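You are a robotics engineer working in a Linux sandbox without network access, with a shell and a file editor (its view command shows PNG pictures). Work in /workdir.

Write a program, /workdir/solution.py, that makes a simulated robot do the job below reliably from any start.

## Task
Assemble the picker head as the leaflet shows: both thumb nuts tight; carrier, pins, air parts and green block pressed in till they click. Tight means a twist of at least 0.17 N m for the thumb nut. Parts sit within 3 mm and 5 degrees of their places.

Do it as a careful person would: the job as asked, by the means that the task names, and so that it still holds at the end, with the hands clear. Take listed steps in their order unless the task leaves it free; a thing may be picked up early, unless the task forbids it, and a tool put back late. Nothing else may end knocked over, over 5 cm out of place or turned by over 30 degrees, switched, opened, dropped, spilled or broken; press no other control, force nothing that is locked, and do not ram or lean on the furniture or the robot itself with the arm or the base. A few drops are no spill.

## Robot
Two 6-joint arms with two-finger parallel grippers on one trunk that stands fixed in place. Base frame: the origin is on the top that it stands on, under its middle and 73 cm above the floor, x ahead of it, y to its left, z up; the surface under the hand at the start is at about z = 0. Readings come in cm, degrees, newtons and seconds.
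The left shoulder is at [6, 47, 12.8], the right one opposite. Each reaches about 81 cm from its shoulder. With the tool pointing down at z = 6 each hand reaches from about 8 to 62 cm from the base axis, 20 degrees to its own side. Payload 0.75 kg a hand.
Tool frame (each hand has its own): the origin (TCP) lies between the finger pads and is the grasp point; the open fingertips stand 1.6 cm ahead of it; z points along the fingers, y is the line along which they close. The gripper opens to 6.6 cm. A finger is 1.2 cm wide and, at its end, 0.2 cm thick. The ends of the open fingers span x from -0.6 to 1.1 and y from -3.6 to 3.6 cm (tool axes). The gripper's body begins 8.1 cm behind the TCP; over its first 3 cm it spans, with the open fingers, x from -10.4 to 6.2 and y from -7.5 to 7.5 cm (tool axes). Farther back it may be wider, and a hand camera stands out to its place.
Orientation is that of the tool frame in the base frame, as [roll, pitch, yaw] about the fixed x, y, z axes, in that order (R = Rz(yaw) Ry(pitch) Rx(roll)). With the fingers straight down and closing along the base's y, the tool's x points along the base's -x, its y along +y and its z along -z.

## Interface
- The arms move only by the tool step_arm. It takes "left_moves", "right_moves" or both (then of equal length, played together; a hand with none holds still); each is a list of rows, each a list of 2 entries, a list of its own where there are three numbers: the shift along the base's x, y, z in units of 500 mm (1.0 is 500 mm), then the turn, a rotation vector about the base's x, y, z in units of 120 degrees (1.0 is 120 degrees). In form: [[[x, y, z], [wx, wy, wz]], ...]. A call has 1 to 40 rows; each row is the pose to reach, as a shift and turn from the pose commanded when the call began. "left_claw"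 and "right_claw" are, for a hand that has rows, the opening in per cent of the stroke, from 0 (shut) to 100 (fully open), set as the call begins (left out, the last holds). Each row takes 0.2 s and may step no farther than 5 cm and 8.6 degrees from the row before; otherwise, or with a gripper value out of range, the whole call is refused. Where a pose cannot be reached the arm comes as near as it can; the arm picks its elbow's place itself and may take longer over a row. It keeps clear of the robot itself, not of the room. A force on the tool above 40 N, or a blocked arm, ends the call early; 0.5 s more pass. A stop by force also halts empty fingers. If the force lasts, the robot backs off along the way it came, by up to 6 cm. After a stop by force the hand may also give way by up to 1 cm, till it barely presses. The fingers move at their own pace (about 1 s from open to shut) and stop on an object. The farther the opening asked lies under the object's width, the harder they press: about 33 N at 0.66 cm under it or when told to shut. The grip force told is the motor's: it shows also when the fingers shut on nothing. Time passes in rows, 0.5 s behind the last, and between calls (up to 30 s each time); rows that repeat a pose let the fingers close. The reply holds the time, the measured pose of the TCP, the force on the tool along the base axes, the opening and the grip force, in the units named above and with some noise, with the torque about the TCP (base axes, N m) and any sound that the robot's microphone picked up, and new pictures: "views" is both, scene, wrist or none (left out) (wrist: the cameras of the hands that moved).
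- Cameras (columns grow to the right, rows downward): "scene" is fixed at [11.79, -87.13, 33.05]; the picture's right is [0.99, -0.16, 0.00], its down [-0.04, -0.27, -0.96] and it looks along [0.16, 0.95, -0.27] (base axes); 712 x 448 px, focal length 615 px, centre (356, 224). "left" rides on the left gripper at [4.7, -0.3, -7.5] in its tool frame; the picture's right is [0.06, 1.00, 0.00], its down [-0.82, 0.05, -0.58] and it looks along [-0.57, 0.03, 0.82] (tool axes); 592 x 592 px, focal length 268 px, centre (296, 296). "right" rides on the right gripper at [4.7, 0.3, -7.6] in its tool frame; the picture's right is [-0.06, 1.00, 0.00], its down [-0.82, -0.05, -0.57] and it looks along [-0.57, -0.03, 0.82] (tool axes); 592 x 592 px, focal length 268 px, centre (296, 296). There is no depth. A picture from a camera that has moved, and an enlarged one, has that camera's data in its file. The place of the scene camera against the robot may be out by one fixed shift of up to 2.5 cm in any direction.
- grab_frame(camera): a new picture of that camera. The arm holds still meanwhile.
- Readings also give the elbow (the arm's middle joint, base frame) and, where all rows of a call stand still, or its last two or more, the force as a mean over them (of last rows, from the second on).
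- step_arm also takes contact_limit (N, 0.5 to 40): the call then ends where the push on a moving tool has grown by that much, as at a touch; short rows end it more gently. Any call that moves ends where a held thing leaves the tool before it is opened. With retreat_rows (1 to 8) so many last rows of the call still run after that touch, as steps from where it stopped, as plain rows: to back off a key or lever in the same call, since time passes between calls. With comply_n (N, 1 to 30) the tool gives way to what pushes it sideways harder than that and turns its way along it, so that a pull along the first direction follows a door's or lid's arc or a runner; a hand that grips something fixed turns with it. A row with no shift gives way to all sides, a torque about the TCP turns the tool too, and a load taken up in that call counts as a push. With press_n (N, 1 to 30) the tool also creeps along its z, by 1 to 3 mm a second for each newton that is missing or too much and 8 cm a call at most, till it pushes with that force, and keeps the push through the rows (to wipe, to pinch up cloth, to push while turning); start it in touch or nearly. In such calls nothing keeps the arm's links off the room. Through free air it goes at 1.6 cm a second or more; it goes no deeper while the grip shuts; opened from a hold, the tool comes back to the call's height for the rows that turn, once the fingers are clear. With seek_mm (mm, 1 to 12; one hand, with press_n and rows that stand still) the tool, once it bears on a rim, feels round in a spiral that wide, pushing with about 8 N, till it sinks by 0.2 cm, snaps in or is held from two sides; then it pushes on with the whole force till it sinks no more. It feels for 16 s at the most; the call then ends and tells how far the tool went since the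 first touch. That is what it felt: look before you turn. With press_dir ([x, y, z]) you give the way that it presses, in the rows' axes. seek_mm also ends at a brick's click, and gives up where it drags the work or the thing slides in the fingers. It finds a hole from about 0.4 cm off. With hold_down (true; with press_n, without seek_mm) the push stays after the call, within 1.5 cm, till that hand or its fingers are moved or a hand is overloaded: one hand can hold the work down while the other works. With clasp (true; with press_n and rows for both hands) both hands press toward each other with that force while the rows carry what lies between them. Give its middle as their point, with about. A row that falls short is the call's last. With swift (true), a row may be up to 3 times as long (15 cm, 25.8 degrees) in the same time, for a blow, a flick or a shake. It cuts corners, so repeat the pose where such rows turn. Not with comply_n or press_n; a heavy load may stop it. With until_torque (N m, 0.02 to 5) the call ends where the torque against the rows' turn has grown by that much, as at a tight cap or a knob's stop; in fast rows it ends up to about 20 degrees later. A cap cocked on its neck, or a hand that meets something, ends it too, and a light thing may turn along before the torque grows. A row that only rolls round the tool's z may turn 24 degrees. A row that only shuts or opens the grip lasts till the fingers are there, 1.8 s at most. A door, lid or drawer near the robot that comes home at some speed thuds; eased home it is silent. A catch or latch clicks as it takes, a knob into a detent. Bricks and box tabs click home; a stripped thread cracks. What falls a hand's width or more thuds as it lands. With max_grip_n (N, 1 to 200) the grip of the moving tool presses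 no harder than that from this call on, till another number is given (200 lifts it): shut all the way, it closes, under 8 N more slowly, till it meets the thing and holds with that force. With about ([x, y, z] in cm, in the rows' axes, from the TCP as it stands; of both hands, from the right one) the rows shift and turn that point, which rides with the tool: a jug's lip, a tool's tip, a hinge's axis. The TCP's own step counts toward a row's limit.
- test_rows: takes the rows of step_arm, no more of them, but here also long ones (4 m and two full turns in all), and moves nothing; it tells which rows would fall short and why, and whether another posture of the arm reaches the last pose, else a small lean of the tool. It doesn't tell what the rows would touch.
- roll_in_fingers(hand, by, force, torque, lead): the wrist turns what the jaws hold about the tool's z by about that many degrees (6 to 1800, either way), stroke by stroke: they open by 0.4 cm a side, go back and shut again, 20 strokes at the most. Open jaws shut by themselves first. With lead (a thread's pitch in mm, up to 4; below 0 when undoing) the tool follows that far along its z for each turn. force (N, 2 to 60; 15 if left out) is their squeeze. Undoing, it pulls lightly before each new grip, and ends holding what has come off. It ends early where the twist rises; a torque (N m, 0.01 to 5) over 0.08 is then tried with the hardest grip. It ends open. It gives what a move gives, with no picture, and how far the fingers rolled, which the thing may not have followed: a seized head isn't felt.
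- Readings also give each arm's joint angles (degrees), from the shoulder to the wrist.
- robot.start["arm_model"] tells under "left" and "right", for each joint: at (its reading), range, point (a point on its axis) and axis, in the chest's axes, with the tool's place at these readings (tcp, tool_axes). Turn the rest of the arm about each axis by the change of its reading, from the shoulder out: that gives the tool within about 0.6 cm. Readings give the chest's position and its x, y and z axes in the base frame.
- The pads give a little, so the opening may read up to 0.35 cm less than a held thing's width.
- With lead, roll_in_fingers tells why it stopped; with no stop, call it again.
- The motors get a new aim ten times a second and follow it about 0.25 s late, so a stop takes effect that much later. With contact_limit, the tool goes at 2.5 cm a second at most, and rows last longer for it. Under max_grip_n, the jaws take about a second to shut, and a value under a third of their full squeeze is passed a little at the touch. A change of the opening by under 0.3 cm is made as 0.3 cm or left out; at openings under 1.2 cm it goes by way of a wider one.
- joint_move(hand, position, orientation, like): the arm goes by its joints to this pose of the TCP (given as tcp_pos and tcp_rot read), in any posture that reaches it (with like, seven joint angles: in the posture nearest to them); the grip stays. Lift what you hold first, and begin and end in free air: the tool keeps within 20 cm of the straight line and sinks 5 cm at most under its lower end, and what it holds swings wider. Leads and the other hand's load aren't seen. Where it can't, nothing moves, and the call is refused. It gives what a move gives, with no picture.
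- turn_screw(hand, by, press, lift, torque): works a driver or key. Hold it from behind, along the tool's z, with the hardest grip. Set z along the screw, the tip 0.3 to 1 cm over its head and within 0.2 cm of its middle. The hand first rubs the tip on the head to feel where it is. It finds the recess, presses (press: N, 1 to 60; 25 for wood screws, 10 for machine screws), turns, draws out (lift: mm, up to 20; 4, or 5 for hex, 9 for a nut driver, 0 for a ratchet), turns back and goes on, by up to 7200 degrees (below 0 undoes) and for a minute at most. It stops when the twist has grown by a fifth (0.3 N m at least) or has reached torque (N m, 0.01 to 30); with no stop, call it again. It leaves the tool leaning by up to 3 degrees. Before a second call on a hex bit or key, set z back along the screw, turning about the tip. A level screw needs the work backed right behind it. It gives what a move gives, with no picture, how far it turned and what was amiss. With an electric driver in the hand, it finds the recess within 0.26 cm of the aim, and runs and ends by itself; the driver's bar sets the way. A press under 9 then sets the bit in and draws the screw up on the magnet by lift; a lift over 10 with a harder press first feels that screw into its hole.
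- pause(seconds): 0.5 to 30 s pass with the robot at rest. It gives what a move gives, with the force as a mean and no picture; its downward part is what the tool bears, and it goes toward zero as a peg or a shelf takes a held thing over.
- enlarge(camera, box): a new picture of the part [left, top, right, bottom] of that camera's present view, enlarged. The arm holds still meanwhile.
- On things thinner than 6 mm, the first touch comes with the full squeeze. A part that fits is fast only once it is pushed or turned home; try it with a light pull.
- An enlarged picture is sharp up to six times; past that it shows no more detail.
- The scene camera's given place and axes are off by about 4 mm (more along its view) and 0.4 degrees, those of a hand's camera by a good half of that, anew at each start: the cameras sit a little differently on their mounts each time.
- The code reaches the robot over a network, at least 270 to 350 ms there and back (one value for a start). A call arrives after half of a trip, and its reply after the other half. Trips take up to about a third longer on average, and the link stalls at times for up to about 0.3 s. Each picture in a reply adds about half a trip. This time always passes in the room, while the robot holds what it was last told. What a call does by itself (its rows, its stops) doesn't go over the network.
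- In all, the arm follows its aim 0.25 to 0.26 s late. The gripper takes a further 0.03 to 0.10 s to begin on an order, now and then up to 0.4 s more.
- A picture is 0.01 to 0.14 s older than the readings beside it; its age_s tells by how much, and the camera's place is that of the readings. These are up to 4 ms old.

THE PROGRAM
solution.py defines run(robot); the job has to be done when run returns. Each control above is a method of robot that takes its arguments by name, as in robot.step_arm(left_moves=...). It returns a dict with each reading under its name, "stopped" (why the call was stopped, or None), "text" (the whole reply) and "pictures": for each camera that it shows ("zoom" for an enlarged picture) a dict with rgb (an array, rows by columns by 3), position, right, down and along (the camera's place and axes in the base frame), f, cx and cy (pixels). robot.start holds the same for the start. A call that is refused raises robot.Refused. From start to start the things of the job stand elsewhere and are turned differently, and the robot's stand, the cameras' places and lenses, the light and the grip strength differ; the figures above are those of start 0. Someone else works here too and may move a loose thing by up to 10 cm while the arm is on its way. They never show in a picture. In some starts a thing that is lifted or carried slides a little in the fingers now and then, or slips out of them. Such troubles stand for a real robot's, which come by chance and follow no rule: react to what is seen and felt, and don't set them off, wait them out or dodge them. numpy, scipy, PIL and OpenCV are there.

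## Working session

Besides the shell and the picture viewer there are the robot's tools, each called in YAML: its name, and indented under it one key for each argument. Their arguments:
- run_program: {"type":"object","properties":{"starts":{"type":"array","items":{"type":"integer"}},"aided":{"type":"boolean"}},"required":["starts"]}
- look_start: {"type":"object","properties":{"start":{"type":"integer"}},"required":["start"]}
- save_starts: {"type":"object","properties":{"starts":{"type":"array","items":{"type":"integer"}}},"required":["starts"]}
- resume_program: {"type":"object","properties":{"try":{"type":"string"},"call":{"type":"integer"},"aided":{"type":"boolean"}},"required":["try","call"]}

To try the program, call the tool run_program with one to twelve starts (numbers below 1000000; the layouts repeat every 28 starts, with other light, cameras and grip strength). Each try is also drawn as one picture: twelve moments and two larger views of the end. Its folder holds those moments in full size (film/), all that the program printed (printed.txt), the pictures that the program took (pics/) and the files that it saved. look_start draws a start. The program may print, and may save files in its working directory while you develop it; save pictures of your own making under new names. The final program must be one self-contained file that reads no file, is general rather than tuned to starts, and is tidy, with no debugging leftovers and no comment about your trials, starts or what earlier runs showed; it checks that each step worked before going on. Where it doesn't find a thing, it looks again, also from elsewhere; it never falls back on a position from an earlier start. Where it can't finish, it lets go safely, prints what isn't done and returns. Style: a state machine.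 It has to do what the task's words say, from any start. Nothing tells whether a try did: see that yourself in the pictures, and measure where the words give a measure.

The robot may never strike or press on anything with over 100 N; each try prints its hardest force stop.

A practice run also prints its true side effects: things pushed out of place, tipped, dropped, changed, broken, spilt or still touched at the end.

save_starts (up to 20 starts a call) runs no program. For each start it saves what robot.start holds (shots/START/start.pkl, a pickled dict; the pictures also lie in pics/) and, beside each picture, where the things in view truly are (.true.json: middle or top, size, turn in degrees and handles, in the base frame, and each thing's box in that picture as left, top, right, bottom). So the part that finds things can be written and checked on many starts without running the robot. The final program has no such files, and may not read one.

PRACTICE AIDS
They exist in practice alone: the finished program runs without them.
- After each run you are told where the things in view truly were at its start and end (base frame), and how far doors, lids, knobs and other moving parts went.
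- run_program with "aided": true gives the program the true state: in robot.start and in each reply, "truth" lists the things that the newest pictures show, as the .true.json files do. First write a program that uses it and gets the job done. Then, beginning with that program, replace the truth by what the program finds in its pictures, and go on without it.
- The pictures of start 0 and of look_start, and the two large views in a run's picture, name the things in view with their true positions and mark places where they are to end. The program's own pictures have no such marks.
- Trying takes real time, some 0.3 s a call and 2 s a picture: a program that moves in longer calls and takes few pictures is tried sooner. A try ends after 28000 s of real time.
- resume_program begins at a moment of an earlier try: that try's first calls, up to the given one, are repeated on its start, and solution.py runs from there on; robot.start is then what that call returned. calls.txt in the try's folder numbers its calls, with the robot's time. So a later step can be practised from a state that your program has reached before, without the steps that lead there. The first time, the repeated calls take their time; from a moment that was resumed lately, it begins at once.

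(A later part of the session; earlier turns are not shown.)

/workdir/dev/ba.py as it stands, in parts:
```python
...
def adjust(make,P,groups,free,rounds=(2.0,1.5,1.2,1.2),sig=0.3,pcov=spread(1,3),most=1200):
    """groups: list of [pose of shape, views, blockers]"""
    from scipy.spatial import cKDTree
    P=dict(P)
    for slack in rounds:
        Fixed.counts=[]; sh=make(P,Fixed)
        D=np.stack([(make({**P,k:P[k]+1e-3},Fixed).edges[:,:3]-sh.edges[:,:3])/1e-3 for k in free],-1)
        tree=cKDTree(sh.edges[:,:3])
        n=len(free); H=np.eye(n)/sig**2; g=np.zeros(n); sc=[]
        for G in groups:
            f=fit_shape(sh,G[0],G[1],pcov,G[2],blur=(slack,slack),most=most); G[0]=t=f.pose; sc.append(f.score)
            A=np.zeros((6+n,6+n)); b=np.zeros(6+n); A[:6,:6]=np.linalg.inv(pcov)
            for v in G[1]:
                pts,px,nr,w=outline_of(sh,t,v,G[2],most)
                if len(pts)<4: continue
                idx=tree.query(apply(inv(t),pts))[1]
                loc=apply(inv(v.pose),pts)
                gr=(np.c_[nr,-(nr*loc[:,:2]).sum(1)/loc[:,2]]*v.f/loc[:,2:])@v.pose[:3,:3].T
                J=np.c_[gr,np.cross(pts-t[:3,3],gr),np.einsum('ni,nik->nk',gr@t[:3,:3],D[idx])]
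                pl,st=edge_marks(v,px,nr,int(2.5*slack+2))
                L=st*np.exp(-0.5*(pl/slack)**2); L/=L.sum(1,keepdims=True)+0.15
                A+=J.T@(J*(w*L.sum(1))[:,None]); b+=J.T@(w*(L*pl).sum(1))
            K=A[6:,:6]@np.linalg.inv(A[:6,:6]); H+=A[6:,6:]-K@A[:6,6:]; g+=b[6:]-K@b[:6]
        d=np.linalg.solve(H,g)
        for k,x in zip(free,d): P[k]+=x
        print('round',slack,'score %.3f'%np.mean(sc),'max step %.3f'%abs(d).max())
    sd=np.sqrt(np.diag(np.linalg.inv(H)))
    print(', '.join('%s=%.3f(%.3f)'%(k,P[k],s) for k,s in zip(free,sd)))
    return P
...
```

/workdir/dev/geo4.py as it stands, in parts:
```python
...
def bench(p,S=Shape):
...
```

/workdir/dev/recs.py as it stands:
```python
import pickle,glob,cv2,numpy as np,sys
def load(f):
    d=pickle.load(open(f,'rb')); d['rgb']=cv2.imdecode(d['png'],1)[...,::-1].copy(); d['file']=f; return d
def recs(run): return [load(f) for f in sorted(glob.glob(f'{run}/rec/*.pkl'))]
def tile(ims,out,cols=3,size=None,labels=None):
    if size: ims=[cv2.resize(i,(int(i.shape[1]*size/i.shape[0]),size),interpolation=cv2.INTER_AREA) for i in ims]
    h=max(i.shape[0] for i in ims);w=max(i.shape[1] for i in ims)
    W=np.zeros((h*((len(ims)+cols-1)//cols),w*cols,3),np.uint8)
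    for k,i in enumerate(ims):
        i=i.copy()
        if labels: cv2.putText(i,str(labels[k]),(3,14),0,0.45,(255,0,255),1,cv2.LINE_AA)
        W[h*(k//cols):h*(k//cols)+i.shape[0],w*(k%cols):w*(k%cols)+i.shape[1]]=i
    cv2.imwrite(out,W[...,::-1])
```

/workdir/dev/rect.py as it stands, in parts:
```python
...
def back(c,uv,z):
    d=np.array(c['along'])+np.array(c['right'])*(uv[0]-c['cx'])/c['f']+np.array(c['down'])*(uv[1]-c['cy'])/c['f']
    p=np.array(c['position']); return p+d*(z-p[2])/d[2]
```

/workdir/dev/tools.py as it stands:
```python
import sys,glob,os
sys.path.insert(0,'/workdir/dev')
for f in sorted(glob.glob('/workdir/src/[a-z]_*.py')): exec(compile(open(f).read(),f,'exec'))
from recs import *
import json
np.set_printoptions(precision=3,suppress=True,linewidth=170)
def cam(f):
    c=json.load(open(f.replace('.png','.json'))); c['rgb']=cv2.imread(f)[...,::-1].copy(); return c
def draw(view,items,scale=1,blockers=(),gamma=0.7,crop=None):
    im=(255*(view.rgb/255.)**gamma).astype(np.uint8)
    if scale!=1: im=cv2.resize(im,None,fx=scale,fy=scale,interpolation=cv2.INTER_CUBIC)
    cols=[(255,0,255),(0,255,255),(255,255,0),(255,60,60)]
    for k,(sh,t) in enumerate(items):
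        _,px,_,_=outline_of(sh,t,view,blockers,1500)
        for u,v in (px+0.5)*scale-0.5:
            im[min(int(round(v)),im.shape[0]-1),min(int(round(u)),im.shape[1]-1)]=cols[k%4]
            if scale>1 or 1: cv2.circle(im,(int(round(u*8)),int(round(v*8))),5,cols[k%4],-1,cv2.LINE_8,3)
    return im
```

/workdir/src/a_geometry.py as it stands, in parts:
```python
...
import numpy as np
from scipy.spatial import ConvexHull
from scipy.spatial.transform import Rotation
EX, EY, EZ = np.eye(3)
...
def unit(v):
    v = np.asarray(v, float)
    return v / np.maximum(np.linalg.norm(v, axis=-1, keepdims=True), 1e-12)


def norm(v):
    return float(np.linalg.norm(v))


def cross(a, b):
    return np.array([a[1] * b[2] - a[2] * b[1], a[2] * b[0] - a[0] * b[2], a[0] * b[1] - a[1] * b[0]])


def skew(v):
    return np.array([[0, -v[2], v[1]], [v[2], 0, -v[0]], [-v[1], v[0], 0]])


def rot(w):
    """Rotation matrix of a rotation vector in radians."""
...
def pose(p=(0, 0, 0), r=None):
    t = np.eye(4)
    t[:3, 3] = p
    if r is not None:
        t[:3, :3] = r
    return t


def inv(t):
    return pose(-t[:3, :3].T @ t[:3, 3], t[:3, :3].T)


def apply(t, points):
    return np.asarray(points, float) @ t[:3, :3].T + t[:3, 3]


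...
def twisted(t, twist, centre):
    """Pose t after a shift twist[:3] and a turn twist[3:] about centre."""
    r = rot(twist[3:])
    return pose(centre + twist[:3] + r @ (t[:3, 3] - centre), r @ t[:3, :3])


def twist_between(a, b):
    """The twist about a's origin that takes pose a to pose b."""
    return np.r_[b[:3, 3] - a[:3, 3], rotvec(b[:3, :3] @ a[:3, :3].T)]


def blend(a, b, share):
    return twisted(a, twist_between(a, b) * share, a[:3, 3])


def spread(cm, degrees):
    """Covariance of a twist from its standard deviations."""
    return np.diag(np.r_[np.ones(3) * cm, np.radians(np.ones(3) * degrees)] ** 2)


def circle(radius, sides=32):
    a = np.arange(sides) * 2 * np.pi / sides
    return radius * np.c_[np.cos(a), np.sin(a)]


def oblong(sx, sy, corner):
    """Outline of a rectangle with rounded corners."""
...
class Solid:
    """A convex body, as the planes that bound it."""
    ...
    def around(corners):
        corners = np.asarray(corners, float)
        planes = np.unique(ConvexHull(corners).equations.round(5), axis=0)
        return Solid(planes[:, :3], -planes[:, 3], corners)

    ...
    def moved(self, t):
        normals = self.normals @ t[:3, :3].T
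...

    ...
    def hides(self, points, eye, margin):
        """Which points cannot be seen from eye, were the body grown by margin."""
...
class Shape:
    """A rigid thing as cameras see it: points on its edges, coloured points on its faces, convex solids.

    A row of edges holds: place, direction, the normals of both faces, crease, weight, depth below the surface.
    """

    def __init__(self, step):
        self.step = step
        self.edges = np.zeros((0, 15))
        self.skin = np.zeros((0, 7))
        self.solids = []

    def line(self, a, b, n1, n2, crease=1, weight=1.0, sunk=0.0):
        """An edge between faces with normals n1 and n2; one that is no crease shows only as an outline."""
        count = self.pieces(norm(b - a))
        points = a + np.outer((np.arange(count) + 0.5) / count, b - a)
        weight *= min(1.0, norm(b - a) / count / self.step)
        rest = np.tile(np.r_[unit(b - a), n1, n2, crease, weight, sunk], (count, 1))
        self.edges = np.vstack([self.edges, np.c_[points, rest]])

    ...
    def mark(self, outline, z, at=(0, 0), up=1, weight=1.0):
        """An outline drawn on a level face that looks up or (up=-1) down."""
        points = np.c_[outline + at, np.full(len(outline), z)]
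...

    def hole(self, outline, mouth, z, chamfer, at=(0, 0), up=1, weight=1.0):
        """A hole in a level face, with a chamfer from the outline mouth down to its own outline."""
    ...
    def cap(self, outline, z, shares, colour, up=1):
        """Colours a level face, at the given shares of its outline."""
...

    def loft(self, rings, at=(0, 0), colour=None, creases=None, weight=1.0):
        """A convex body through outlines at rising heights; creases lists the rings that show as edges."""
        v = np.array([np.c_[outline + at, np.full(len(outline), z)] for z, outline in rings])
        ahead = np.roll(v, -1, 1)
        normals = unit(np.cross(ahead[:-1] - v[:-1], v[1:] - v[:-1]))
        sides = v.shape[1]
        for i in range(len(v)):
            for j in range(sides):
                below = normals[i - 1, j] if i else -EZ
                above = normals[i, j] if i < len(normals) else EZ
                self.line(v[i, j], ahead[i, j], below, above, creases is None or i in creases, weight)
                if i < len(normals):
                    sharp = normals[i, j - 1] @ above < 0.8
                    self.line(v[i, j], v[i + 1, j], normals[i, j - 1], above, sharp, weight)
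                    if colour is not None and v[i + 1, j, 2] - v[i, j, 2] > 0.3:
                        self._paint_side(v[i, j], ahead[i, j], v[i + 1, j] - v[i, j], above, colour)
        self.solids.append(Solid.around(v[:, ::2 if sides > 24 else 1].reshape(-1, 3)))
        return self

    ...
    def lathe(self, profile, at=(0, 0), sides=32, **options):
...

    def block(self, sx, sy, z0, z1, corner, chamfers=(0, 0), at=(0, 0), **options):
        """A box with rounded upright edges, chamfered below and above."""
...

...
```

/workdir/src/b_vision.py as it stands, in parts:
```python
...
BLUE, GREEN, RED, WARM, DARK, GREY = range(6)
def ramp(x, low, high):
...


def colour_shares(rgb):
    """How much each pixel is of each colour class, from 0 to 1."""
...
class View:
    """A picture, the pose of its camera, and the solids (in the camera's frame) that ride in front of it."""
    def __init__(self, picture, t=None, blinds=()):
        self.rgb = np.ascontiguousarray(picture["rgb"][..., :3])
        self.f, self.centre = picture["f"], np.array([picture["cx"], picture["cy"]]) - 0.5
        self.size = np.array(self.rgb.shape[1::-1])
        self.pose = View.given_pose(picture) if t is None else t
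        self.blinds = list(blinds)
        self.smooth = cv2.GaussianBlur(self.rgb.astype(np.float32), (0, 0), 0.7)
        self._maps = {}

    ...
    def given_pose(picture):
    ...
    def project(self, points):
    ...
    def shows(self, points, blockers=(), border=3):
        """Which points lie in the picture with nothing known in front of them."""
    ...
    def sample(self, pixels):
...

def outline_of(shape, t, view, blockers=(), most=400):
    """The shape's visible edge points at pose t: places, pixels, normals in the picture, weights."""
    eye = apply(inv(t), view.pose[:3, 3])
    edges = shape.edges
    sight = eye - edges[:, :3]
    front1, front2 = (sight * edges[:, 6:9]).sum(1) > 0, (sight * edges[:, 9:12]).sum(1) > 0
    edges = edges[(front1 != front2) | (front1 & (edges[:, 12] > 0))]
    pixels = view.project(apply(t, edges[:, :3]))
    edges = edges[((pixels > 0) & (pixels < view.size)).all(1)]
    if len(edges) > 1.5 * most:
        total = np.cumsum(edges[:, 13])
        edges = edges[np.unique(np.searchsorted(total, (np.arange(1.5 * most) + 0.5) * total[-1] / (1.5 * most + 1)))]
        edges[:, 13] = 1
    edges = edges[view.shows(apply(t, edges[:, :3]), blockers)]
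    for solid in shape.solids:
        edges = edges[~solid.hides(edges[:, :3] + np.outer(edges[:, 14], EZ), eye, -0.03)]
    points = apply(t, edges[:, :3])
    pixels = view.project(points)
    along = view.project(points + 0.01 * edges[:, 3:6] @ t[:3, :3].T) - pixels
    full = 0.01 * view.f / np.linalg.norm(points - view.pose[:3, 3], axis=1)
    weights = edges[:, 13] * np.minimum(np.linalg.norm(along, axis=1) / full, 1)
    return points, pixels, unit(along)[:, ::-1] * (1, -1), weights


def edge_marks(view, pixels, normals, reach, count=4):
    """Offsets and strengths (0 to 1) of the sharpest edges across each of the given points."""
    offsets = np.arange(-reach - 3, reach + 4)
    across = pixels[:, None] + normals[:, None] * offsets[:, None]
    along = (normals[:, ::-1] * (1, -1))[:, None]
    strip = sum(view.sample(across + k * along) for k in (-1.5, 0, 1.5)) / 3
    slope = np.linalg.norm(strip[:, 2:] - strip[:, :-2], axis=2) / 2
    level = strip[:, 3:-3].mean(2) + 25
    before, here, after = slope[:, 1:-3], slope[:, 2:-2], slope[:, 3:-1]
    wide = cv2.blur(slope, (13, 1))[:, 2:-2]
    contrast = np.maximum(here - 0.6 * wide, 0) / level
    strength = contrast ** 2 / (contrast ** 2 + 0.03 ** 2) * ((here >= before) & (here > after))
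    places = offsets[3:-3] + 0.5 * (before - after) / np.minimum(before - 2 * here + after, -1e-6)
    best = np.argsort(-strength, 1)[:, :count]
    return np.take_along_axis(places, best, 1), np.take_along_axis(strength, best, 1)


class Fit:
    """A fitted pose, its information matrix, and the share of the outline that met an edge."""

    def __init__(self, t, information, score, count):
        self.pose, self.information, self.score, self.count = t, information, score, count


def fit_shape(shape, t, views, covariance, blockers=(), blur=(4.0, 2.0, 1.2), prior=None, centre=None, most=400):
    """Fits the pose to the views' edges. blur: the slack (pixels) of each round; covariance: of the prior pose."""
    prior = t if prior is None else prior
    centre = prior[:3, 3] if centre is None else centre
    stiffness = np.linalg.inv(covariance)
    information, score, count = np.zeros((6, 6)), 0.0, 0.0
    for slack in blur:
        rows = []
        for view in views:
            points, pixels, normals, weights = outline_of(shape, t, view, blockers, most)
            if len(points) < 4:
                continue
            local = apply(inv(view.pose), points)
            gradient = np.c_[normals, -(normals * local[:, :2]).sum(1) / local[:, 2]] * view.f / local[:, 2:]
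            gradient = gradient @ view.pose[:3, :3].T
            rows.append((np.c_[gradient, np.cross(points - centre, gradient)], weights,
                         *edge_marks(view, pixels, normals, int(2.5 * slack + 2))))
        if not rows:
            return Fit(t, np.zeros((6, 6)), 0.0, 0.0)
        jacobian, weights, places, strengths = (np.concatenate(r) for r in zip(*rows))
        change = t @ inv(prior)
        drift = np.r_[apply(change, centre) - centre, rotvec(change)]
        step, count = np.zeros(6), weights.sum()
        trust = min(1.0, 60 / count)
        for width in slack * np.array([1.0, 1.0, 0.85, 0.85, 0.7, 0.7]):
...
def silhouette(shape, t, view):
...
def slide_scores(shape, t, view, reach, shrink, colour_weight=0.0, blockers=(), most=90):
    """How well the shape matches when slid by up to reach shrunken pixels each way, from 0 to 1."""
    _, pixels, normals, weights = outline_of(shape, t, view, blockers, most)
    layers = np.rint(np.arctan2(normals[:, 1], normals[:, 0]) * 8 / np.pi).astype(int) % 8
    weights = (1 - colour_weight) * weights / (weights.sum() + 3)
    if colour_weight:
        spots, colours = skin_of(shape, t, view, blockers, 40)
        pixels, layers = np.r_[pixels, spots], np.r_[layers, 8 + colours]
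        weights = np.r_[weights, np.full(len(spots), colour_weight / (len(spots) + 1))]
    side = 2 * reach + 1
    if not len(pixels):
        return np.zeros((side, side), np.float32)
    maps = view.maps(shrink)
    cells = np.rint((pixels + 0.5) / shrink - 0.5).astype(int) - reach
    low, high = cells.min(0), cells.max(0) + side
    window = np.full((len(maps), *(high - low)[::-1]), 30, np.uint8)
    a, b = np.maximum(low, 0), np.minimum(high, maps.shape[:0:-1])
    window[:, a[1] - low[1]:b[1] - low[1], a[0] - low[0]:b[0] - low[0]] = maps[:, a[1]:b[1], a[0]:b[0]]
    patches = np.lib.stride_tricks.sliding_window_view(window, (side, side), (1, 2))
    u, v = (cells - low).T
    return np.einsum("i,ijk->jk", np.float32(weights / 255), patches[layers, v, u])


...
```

View /workdir/pics/a.png

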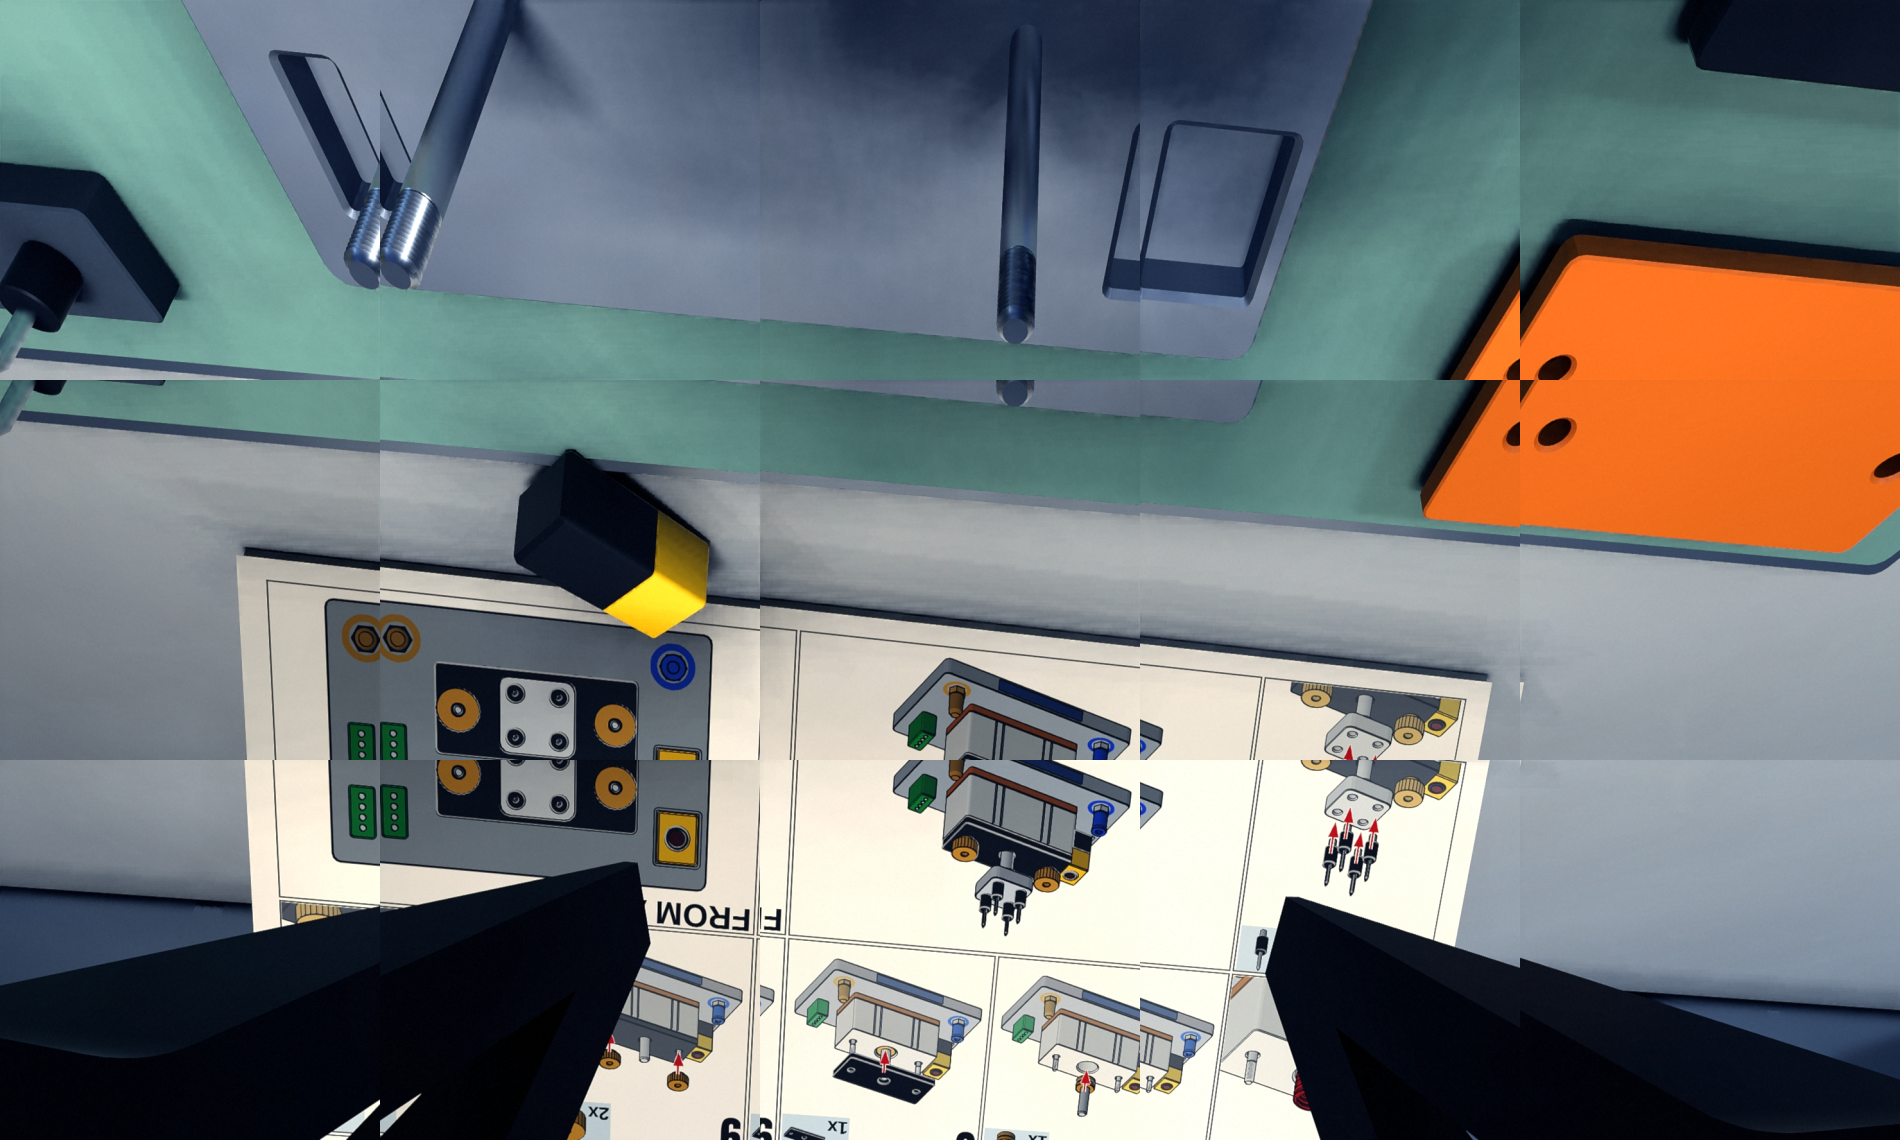

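```bash
cd /workdir; python - <<'E'
s=open('src/a_geometry.py').read()
s=s.replace("weight, depth below the surface.","weight, depth below the surface\n    and colour class. A row of skin holds: place, normal and colour class.")
s=s.replace("np.zeros((0, 15))","np.zeros((0, 16))")
s=s.replace("crease=1, weight=1.0, sunk=0.0):","crease=1, weight=1.0, sunk=0.0, colour=-1):").replace("crease, weight, sunk], (count, 1))","crease, weight, sunk, colour], (count, 1))")
s=s.replace("colour=None, creases=None","colour=-1, creases=None").replace("creases is None or i in creases, weight)","creases is None or i in creases, weight, 0, colour)").replace("above, sharp, weight)","above, sharp, weight, 0, colour)").replace("if colour is not None and","if colour >= 0 and")
open('src/a_geometry.py','w').write(s)
s=open('src/b_vision.py').read()
a=s.index("def outline_of"); b=s.index("class Fit:")
s=s[:a]+'''def outline_of(shape, t, view, blockers=(), most=400):
    """The shape's visible edge points at pose t: places, pixels, normals in the picture, weights, hues.

    A row of hues holds the colour class beside the edge and whether the edge is on the silhouette.
    """
    eye = apply(inv(t), view.pose[:3, 3])
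    edges = shape.edges
    sight = eye - edges[:, :3]
    front1, front2 = (sight * edges[:, 6:9]).sum(1) > 0, (sight * edges[:, 9:12]).sum(1) > 0
    edges = np.c_[edges, front1 != front2][(front1 != front2) | (front1 & (edges[:, 12] > 0))]
    pixels = view.project(apply(t, edges[:, :3]))
    edges = edges[((pixels > 0) & (pixels < view.size)).all(1)]
    if len(edges) > 1.5 * most:
        total = np.cumsum(edges[:, 13])
        edges = edges[np.unique(np.searchsorted(total, (np.arange(1.5 * most) + 0.5) * total[-1] / (1.5 * most + 1)))]
        edges[:, 13] = 1
    edges = edges[view.shows(apply(t, edges[:, :3]), blockers)]
    for solid in shape.solids:
        edges = edges[~solid.hides(edges[:, :3] + np.outer(edges[:, 14], EZ), eye, -0.03)]
    points = apply(t, edges[:, :3])
    pixels = view.project(points)
    along = view.project(points + 0.01 * edges[:, 3:6] @ t[:3, :3].T) - pixels
    full = 0.01 * view.f / np.linalg.norm(points - view.pose[:3, 3], axis=1)
    weights = edges[:, 13] * np.minimum(np.linalg.norm(along, axis=1) / full, 1)
    return points, pixels, unit(along)[:, ::-1] * (1, -1), weights, edges[:, 15:].astype(int)


def edge_marks(view, pixels, normals, hues, reach, count=4):
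    """Offsets and strengths (0 to 1) of the sharpest edges across each of the given points."""
    offsets = np.arange(-reach - 3, reach + 4)
    across = pixels[:, None] + normals[:, None] * offsets[:, None]
    along = (normals[:, ::-1] * (1, -1))[:, None]
    strip = sum(view.sample(across + k * along) for k in (-1.5, 0, 1.5)) / 3
    slope = np.linalg.norm(strip[:, 2:] - strip[:, :-2], axis=2) / 2
    level = strip[:, 3:-3].mean(2) + 25
    before, here, after = slope[:, 1:-3], slope[:, 2:-2], slope[:, 3:-1]
    wide = cv2.blur(slope, (13, 1))[:, 2:-2]
    contrast = np.maximum(here - 0.6 * wide, 0) / level
    strength = contrast ** 2 / (contrast ** 2 + 0.03 ** 2) * ((here >= before) & (here > after))
    hued = (hues[:, 0] >= 0) & (hues[:, 0] < DARK)
    if hued.any():
        share = colour_shares(strip[hued])[hues[hued, 0], np.arange(hued.sum())]
        more, less = np.maximum(share[:, :-6], share[:, 6:]), np.minimum(share[:, :-6], share[:, 6:])
        fitting = ramp(more - 0.5 * less * hues[hued, 1:], 0, 0.8)
        strength[hued] *= 1 - 0.8 * share.max(1, keepdims=True) * (1 - fitting)
    places = offsets[3:-3] + 0.5 * (before - after) / np.minimum(before - 2 * here + after, -1e-6)
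    best = np.argsort(-strength, 1)[:, :count]
    return np.take_along_axis(places, best, 1), np.take_along_axis(strength, best, 1)


'''+s[b:]
s=s.replace("points, pixels, normals, weights = outline_of","points, pixels, normals, weights, hues = outline_of").replace("edge_marks(view, pixels, normals, int(","edge_marks(view, pixels, normals, hues, int(").replace("_, pixels, normals, weights = outline_of","_, pixels, normals, weights, _ = outline_of")
s=s.replace("self.smooth = cv2.GaussianBlur(self.rgb.astype(np.float32), (0, 0), 0.7)","self.smooth = cv2.GaussianBlur(self.rgb.astype(np.float32), (0, 0), 0.7)")
open('src/b_vision.py','w').write(s)
s=open('dev/ba.py').read()
s=s.replace("pts,px,nr,w=outline_of","pts,px,nr,w,hu=outline_of").replace("edge_marks(v,px,nr,int","edge_marks(v,px,nr,hu,int")
open('dev/ba.py','w').write(s)
s=open('dev/tools.py').read()
s=s.replace("_,px,_,_=outline_of(sh,t,view,blockers,1500)","px=outline_of(sh,t,view,blockers,1500)[1]")
open('dev/tools.py','w').write(s)
E
cat > src/c_models.py <<'E'

# ----------------------------------------------------------------------------
# Drawings of the fixture, the parts and the gripper. The bench frame has its
# origin on the table under the flange's middle; a part's origin is its middle.
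# ----------------------------------------------------------------------------

MAT_TOP, FLANGE_TOP, STUD_TOP = 0.8, 2.6, 10.1
MAT_MIDDLE, MAT_SIZE = np.array([-3.5, 0.0]), np.array([26.8, 61.8])
STUD_Y = 4.5
PORT = (-3.6, 7.8)
POCKET = (2.6, 8.2)
PIN_SPACING = 1.25
FINGERTIP = np.array([0.33, 0.0, 1.6])


def bench_shape():
    s = Shape(0.25)
    s.block(*MAT_SIZE, 0, MAT_TOP + 0.03, 0.4, at=MAT_MIDDLE)
    s.mark(oblong(25.95, 61.0, 0.4), MAT_TOP + 0.05, MAT_MIDDLE)
    s.block(11.14, 19.92, MAT_TOP + 0.05, FLANGE_TOP, 0.45)
    for side in (1, -1):
        stud = [(FLANGE_TOP, 0.3), (STUD_TOP - 0.1, 0.3), (STUD_TOP, 0.2)]
        s.lathe(stud, at=(0, side * STUD_Y), sides=16, creases=[2])
        port = (PORT[0], side * PORT[1])
        s.mark(circle(1.3), FLANGE_TOP, port, weight=2).mark(circle(0.915), FLANGE_TOP, port, weight=2)
        s.mark(circle(0.54), FLANGE_TOP, port, weight=2)
    s.hole(oblong(3.1, 2.5, 0.1), oblong(3.4, 2.8, 0.25), FLANGE_TOP, 0.15, POCKET, weight=2)
    s.hole(oblong(2.66, 1.06, 0.1), oblong(2.9, 1.3, 0.22), FLANGE_TOP, 0.12, (POCKET[0], -POCKET[1]), weight=2)
    s.block(4.0, 13.15, MAT_TOP + 0.05, 2.17, 0.25, at=(-2.0, -21.5))
    s.mark(circle(0.48), 2.17, (-2.0, -16.5)).mark(circle(0.48), 2.17, (-2.0, -21.0))
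    s.mark(oblong(3.0, 1.28, 0.1), 2.17, (-2.0, -26.0))
    return s.block(2.6, 12.4, MAT_TOP + 0.05, 2.17, 0.25, at=(6.0, -21.5))


def air_part_foot(hex_colour):
    s = Shape(0.08).lathe([(0, 0.27), (0.13, 0.395), (0.92, 0.395)], sides=24, colour=WARM, creases=[0])
    return s.lathe([(0.92, 0.79), (1.6, 0.79)], sides=6, colour=hex_colour)


def fitting_shape():
    s = air_part_foot(GREY).lathe([(1.6, 0.68), (3.19, 0.68)], colour=BLUE, creases=[])
    s.lathe([(3.19, 0.73), (3.46, 0.73), (3.5, 0.69)], colour=BLUE, creases=[0, 2])
    return s.mark(circle(0.35), 3.5).cap(circle(0.55, 8), 3.5, [1], BLUE)


def silencer_shape():
    s = air_part_foot(WARM).lathe([(1.6, 0.645), (3.24, 0.645), (3.6, 0.38)], colour=WARM, creases=[])
    return s.cap(circle(0.3, 8), 3.6, [1], WARM)


def terminal_shape():
    s = Shape(0.1).block(2.6, 1.0, 0, 0.9, 0.15, (0.12, 0), colour=GREEN, creases=[1])
    s.block(3.0, 1.5, 0.9, 3.05, 0.2, (0, 0.08), colour=GREEN, creases=[0, 1])
    return s.cap(oblong(2.6, 1.1, 0.3), 3.05, [1], GREEN)


def reader_shape():
    s = Shape(0.12).block(3.0, 2.4, 0, 3.1, 0.2, (0.16, 0), colour=DARK)
    s.block(3.0, 2.4, 3.1, 5.05, 0.2, (0, 0.1), colour=WARM, creases=[1]).cap(oblong(2.5, 2.0, 0.4), 5.05, [1], WARM)
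    return s.lathe([(5.05, 0.74), (5.2, 0.74)]).mark(circle(0.5), 5.2)


def spring_shape():
    s = Shape(0.1).lathe([(0, 1.0), (0.12, 1.11), (2.08, 1.11), (2.2, 1.0)], colour=RED, creases=[])
    s.mark(circle(0.83), 2.08, weight=0.5).mark(circle(0.83), 0.12, up=-1, weight=0.5)
    return s.cap(circle(0.98), 2.2, [1], RED).cap(circle(0.98), 0, [1], RED, -1)


def piston_shape():
    s = Shape(0.1).lathe([(0, 1.03), (0.16, 1.19), (0.6, 1.19), (0.89, 1.19), (1.35, 1.19)], colour=WARM,
                         creases=[0, 2, 3, 4])
    s.cap(circle(0.9, 24), 1.35, [1], WARM).cap(circle(0.7, 12), 0, [1], WARM, -1)
    return s.lathe([(1.35, 0.6), (5.27, 0.6), (5.4, 0.47)], colour=GREY, creases=[0, 2])


def nut_shape():
    s = Shape(0.1).lathe([(0, 0.6), (0.5, 0.6)], colour=WARM).lathe([(0.5, 1.21), (1.6, 1.21)], colour=WARM)
    s.bore(0.32, 1.6, 0.06).bore(0.32, 0, 0.06, up=-1)
    return s.cap(circle(1, 12), 1.6, [0.6, 1], WARM).cap(circle(1, 12), 0.5, [0.8, 1], WARM, -1)


def carrier_shape():
    s = Shape(0.12).lathe([(0, 1.0), (0.9, 1.0)]).block(4.4, 4.4, 0.9, 2.3, 0.65, colour=GREY)
    for x in (1, -1):
        for y in (1, -1):
            s.bore(0.31, 2.3, 0.1, at=(x * PIN_SPACING, y * PIN_SPACING), weight=2)
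    return s.bore(0.6, 0, 0.1, up=-1).cap(circle(1, 8), 2.3, [0.4, 1], GREY)


def pin_shape():
    s = Shape(0.06).lathe([(0, 0.2), (0.1, 0.3), (0.9, 0.3)], sides=16, creases=[])
    s.lathe([(0.9, 0.55), (2.42, 0.55)], sides=24, colour=DARK)
    return s.lathe([(2.42, 0.15), (4.07, 0.15), (4.5, 0.05)], sides=16, creases=[])


def stack_shape(height, colour, top_bore=0.0, bottom_bore=0.0):
    """A part that goes over both studs."""
    s = Shape(0.2).block(5.2, 11.6, 0, height, 0.33, colour=colour)
    for z, up, bore in ((height, 1, top_bore), (0, -1, bottom_bore)):
        for side in (1, -1):
            s.bore(0.37, z, 0.07, at=(0, side * STUD_Y), up=up, weight=2)
        if bore:
            s.bore(bore, z, 0.08, up=up, weight=2)
        s.cap(oblong(4.4, 10.0, 1.5), z, [0.7, 1], colour, up)
    return s


def finger_solids(opening):
    solids = []
    for side in (1, -1):
        wedge = [(x, y, 1.6) for x in (-0.16, 0.82) for y in (-0.02, 0.18)]
        wedge += [(x, y, -4.0) for x in (-2.23, 1.88) for y in (0.56, 2.85)]
        root = [(x, y, z) for x in (-2.5, 2.5) for y in (0.55, 3.3) for z in (-3.5, -8.1)]
        solids += [Solid.around((np.array(c) + (0, opening / 2, 0)) * (1, side, 1)) for c in (wedge, root)]
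    return solids


def finger_outline(opening):
    """The fingers' edges as the hand's camera sees them."""
    s = Shape(0.08)
    far_tip, near_tip = np.array([-0.157, -0.02, 1.608]), np.array([0.816, -0.02, 1.608])
    lines = ((far_tip, np.array([-1.86, 0.463, -3.0])), (far_tip, near_tip),
             (near_tip + (0, 0.2, 0), np.array([0.816 + 0.48, 1.385, -0.93])))
    for side in (1, -1):
        for ends in lines:
            a, b = ((end + (0, opening / 2, 0)) * (1, side, 1) for end in ends)
            s.line(a + 0.04 * (b - a), b - 0.1 * (b - a), -EZ, -EZ, weight=1 if ends is not lines[1] else 3)
    return s
E
cat > src/d_arm.py <<'E'

# ----------------------------------------------------------------------------
# An arm: its kinematics, their calibration against the bench, and its moves.
# ----------------------------------------------------------------------------

UPPER_ARM, ELBOW_BEND, FOREARM, HAND = math.hypot(5.95, 30.0), math.atan2(5.95, 30.0), 30.0, 19.98
LINKS = (((0, 0, 0), EZ), ((0, 0, 0), EY), ((5.95, 0, 30), EY), ((0, 0, 20), EZ), ((0, 0, 10), EY), ((0, 0, HAND), EZ))
LOWEST = np.radians([-170, -100, 20, -165, -101, -170])
HIGHEST = np.radians([170, 68, 173, 165, 122, 170])
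STROKE = 6.6


def forward(q):
    """The tool's pose from the shoulder, and a point and the direction of each joint's axis."""
    p, r, points, axes = np.zeros(3), np.eye(3), [], []
    for angle, (link, axis) in zip(q, LINKS):
        p = p + r @ link
        r = r @ rot(axis * angle)
        points.append(p)
        axes.append(r @ axis)
    return pose(p, r), np.array(points), np.array(axes)


def inverse(t):
    """Joint angles for tool poses from the shoulder: [..., both wrist postures, 6], NaN where out of reach."""
    wrist = t[..., :3, 3] - HAND * t[..., :3, 2]
    level = np.hypot(wrist[..., 0], wrist[..., 1])
    cosine = (level ** 2 + wrist[..., 2] ** 2 - UPPER_ARM ** 2 - FOREARM ** 2) / (2 * UPPER_ARM * FOREARM)
    bend = np.where(np.abs(cosine) < 1.002, np.arccos(np.clip(cosine, -1, 1)), np.nan)
    waist = np.arctan2(wrist[..., 1], wrist[..., 0])
    lean = np.arctan2(level, wrist[..., 2]) - np.arctan2(FOREARM * np.sin(bend), UPPER_ARM + FOREARM * np.cos(bend))
    c1, s1, c2, s2 = (f(a)[..., None] for a in (waist, lean + bend) for f in (np.cos, np.sin))
    out = c1 * t[..., 0, :3] + s1 * t[..., 1, :3]
    x, y, z = c2 * out - s2 * t[..., 2, :3], c1 * t[..., 1, :3] - s1 * t[..., 0, :3], s2 * out + c2 * t[..., 2, :3]
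    postures = []
    for k in (1, -1):
        postures.append(np.stack([waist, lean - ELBOW_BEND, bend + ELBOW_BEND, np.arctan2(k * y[..., 2], k * x[..., 2]),
                                  k * np.arccos(np.clip(z[..., 2], -1, 1)), np.arctan2(k * z[..., 1], -k * z[..., 0])], -1))
    return np.stack(postures, -2)


def nearest(postures, q):
    return postures[np.argmin(np.abs(postures - q).sum(1))]


class Arm:
    """Joint angles q are as the motors read them; tool(q) and camera(q) are the true poses on the bench."""

    OFFSETS, MOUNT, BASE, DRIFT = slice(0, 6), slice(6, 12), slice(12, 18), slice(18, 24)

    def __init__(self, robot, hand):
        self.robot, self.hand = robot, hand
        self.side = 1 if hand == "left" else -1
        self.shoulder = pose((6.0, 47.0 * self.side, 12.8))
        self.stand = np.eye(4)
        self.state = np.zeros(24)
        self.covariance = block_diag(np.diag(np.radians([1.5, 2, 2, 3, 2, 2]) ** 2), spread(0.25, 0.25),
                                     spread((3, 3, 0.4), (0.3, 0.3, 3)), spread(0.05, 0.12))
        self.laden = 0.0
        self.q = np.zeros(6)
        self.take(robot.start)
        self.aim = self.reading
        self.lag = np.radians([[-0.16, -1.2, -0.52, -0.17, -0.28, -0.19], [0.16, 0.6, 0.52, 0.17, 0.28, 0.19]])
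        self.aim_age = 0
        self.claw = self.opening
        self.given_mount = inv(self.reading) @ View.given_pose(robot.start["pictures"][hand])

    # Readings and calibration

    def take(self, reply):
        """Takes over the readings of a reply."""
        hand = self.hand
        self.reading = pose(reply[hand + "_tcp_pos"],
                            Rotation.from_euler("xyz", reply[hand + "_tcp_rot"], degrees=True).as_matrix())
        told = np.radians(reply[hand + "_joint angles"])[[0, 1, 3, 4, 5, 6]]
        told[[0, 3, 5]] *= -self.side
        before, self.q = self.q, self.angles_at(self.reading, told)
        self.opening = reply[hand + "_opening"]
        self.force = np.array(reply[hand + "_wrist_force"], float)
        self.torque = np.array(reply[hand + "_wrist_torque"], float)
        keep = math.exp(-norm((self.q - before) * (1, 1, 1, 0.5, 0.5, 0.3)) / 0.35)
        self.state[self.DRIFT] *= keep
        self.covariance[self.DRIFT] *= keep
        self.covariance[:, self.DRIFT] *= keep
        looseness = spread(0.05 + self.laden, 0.12 + 2 * self.laden)
        self.covariance[self.DRIFT, self.DRIFT] += (1 - keep ** 2) * looseness + 0.03 * looseness

    def angles_at(self, reading, q):
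        """Joint angles near q that give this reading of the tool's pose."""
        for _ in range(2):
            t, points, axes = forward(q)
            jacobian = np.r_[np.cross(axes, t[:3, 3] - points).T / 20, axes.T]
            miss = twist_between(self.shoulder @ t, reading) / (20, 20, 20, 1, 1, 1)
            q = q + np.linalg.solve(jacobian.T @ jacobian + 0.01 * np.eye(6), jacobian.T @ miss)
        return q

    def base(self):
        nominal = self.stand @ self.shoulder
        return twisted(nominal, self.state[self.BASE], nominal[:3, 3])

    def mount(self):
        return twisted(self.given_mount, self.state[self.MOUNT], self.given_mount[:3, 3])

    def tool(self, q=None):
        t = self.base() @ forward((self.q if q is None else q) + self.state[self.OFFSETS])[0]
        return twisted(t, self.state[self.DRIFT], t[:3, 3])

    def camera(self, q=None):
        return self.tool(q) @ self.mount()

    def sensitivity(self, q, centre):
        """How the camera shifts and turns about centre with each calibrated quantity."""
        base = self.base()
        t, points, axes = forward(q + self.state[self.OFFSETS])
        t, points, axes = base @ t, apply(base, points), axes @ base[:3, :3].T

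        def about(point, frame):
            return np.block([[frame, skew(point - centre) @ frame], [np.zeros((3, 3)), frame]])

        return np.c_[np.r_[np.cross(axes, centre - points).T, axes.T],
                     about(apply(t, self.given_mount[:3, 3]), t[:3, :3]),
                     about(base[:3, 3], np.eye(3)), about(t[:3, 3], np.eye(3))]

    def learn(self, sensitivity, change, information):
        """A Kalman step: a fit with this information has moved the camera by change from where it was expected."""
        link = self.covariance @ sensitivity.T
        expected = sensitivity @ link
        self.state += link @ np.linalg.solve(expected, change)
        self.covariance -= link @ information @ np.linalg.solve(np.eye(6) + expected @ information, link.T)
        self.covariance = (self.covariance + self.covariance.T) / 2

    def postures(self, t):
        """Joint angles that bring the tool to the true poses t, NaN where there are none."""
        t = np.array(t)
        t[..., :3, 3] -= self.state[self.DRIFT][:3]
        t[..., :3, :3] = rot(-self.state[self.DRIFT][3:]) @ t[..., :3, :3]
        q = inverse(inv(self.base()) @ t) - self.state[self.OFFSETS]
        return np.where(((q > LOWEST) & (q < HIGHEST)).all(-1, keepdims=True), q, np.nan)

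    def posture(self, t, near=None):
        """The joint angles for pose t that are nearest to near, or None."""
        options = self.postures(t)
        options = options[np.isfinite(options).all(1)]
        return nearest(options, self.q if near is None else near) if len(options) else None

    # Moves

    def call(self, name, **arguments):
        reply = getattr(self.robot, name)(**arguments)
        self.take(reply)
        return reply

    def send(self, aims, **options):
        """Plays commanded poses as the rows of one call."""
        rows = [twist_between(self.aim, aim) for aim in aims]
        rows = [[(row[:3] / 50).tolist(), (np.degrees(row[3:]) / 120).tolist()] for row in rows]
        reply = self.call("step_arm", **{self.hand + "_moves": rows}, **options)
        self.aim = aims[-1]
        if reply["stopped"] or "press_n" in options or "comply_n" in options:
            self.forget_aim()
        return reply

    def forget_aim(self):
        self.aim = self.shoulder @ forward(self.q + self.lag.mean(0))[0]
        self.aim_age = 0

    def follow(self, path, pace=3.5, rest=1, **options):
        """Moves through joint angles. Each joint's aim runs ahead of it by as much as its friction holds it back."""
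        aims, q, heading = [self.aim], self.q, np.zeros(6)
        for goal in path:
            heading = np.sign(goal - q) * (np.abs(goal - q) > np.radians([0.02, 0.02, 0.03, 0.05, 0.05, 0.1]))
            ahead = self.lag.mean(0) + heading * (self.lag[1] - self.lag[0]) / 2
            ahead[2] = max(ahead[2], ELBOW_BEND + 0.06 - goal[2])
            aim, q = self.shoulder @ forward(goal + ahead)[0], goal
            step = twist_between(aims[-1], aim)
            count = math.ceil(max(norm(step[:3]) / min(1.35 * pace + 1, 4.9), math.degrees(norm(step[3:])) / 8.4, 1e-3))
            aims += [blend(aims[-1], aim, (k + 1) / count) for k in range(count)]
        aims = aims[1:] + aims[-1:] * rest
        before = self.q
        for first in range(0, len(aims), 40):
            reply = self.send(aims[first:first + 40], **options)
            if reply["stopped"]:
                return reply
        return self._adapt_lag(reply, heading * (np.abs(self.q - before) > np.radians(0.08)), q)

    def _adapt_lag(self, reply, heading, goal):
        miss = np.clip((goal - self.q) * np.abs(heading), -0.03, 0.03)
        self.aim_age += 1
        self.lag += miss * max(0.25, 0.8 / self.aim_age)
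        self.lag[:, 1] += 0.25 * miss[1] * (np.array([-1, 1]) == heading[1])
        middle = self.lag.mean(0)
        self.aim = self.aim @ inv(forward(self.q + middle)[0]) @ forward(self.q)[0]
        self.lag -= middle
        return reply

    def line(self, target, pace=3.5):
        """Joint angles along the straight line to a true pose, or None if it leaves the arm's reach."""
        start = self.tool()
        step = twist_between(start, target)
        count = math.ceil(max(norm(step[:3]) / pace, math.degrees(norm(step[3:])) / 6, 1e-3))
        path = [self.q]
        for k in range(count):
            path.append(self.posture(blend(start, target, (k + 1) / count), path[-1]))
            if path[-1] is None or np.abs(path[-1] - path[-2]).max() > 1.0:
                return None
        return path[1:]

    def grip(self, opening, rows=1, **options):
        self.claw = opening
        return self.send([self.aim] * rows, **{self.hand + "_claw": float(np.clip(100 * opening / STROKE, 0, 100))},
                         **options)

    # Pictures

    def view(self, picture):
        q = self.angles_at(View.given_pose(picture) @ inv(self.given_mount), self.q)
        into_camera = inv(self.mount())
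        view = View(picture, self.camera(q), [s.moved(into_camera) for s in finger_solids(self.opening)])
        view.q = q
        return view

    def shoot(self):
        return self.view(self.robot.grab_frame(camera=self.hand)["pictures"][self.hand])

    def zoom(self, whole, point, size):
        """An enlarged view, size cm wide, round a point in the whole view."""
        half = np.clip(size / 2 * whole.f / max(apply(inv(whole.pose), point)[2], 3), 50, 250)
        middle = np.clip(whole.project(point), half, whole.size - half)
        box = [int(v) for v in (*(middle - half), *(middle - half + int(2 * half)))]
        return self.view(self.robot.enlarge(camera=self.hand, box=box)["pictures"]["zoom"])
E
sed -i 's/^from scipy.spatial import ConvexHull/from scipy.linalg import block_diag\nfrom scipy.spatial import ConvexHull/' src/a_geometry.py
cat > t.py <<'E'
import sys; sys.path.insert(0,'dev')
from tools import *
import time
class R: pass
for s in (0,5,13):
    r=R(); r.start=pickle.load(open(f'shots/{s}/start.pkl','rb'))
    for h in ('left','right'):
        a=Arm(r,h); print(np.degrees(a.q),twist_between(a.reading,a.tool()),np.degrees(a.posture(a.tool())-a.q), r.start['arm_model'][h]['point'][1] if 'point' in r.start['arm_model'][h] else '')
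print(r.start['pictures']['left']['position'],r.start['pictures']['left']['right']); print(r.start['arm_model']['left'])
t0=time.time(); b=bench_shape(); print(time.time()-t0,len(b.edges))
E
python t.py
```

```text
[-53.203  24.285  56.856  -0.042  99.639 -53.207] [-0.  0. -0. -0. -0. -0.] [ 0. -0.  0.  0. -0.  0.] [6.0, 47.0, 0.0]
[49.712  3.68  80.382 -0.107 96.372 49.7  ] [ 0.  0.  0. -0.  0.  0.] [ 0.  0.  0. -0. -0.  0.] [6.0, -47.0, 0.0]
[-62.818  33.361  41.72   -0.037 105.723 -62.825] [-0.  0. -0. -0. -0. -0.] [ 0. -0.  0.  0. -0.  0.] [6.0, 47.0, 0.0]
[ 48.881  -2.59   78.11    0.04  105.043  48.89 ] [-0. -0. -0.  0. -0.  0.] [-0.  0.  0.  0. -0.  0.] [6.0, -47.0, 0.0]
[-60.908  24.081  46.027  -0.112 110.523 -60.845] [-0.  0. -0. -0. -0. -0.] [ 0. -0.  0.  0. -0.  0.] [6.0, 47.0, 0.0]
[ 49.441   2.519  76.003  -0.022 102.117  49.435] [-0. -0. -0.  0. -0.  0.] [ 0. -0.  0.  0.  0.  0.] [6.0, -47.0, 0.0]
[23.6   6.79 35.58] [-0.058  0.998  0.01 ]
{'at': [60.94, 24.06, 0.0, 46.11, 0.1, 110.5, 60.82], 'range': [[-175.0, 175.0], [-104.0, 70.0], [0.0, 0.0], [2.0, 178.0], [-175.0, 175.0], [-105.0, 126.0], [-175.0, 175.0]], 'point': [[6.0, 47.0, -4.8], [6.0, 47.0, 0.0], [6.0, 47.0, 0.0], [14.58, 31.56, 24.97], [23.72, 15.11, 31.76], [28.29, 6.89, 35.15], [28.22, 6.99, 24.68]], 'axis': [[0.0, 0.0, -1.0], [0.8741, 0.4858, 0.0], [0.0, 0.0, 0.0], [0.8741, 0.4858, 0.0], [-0.4569, 0.8222, -0.3393], [0.8744, 0.4852, -0.0017], [0.0071, -0.0092, 0.9999]], 'slides': [False, False, False, False, False, False, False], 'tcp': [28.16, 7.07, 15.18], 'tool_axes': [[-1.0, 0.0018, 0.0063], [0.0018, 1.0, 0.0092], [-0.0063, 0.0092, -0.9999]]}
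0.25560665130615234 5162
```

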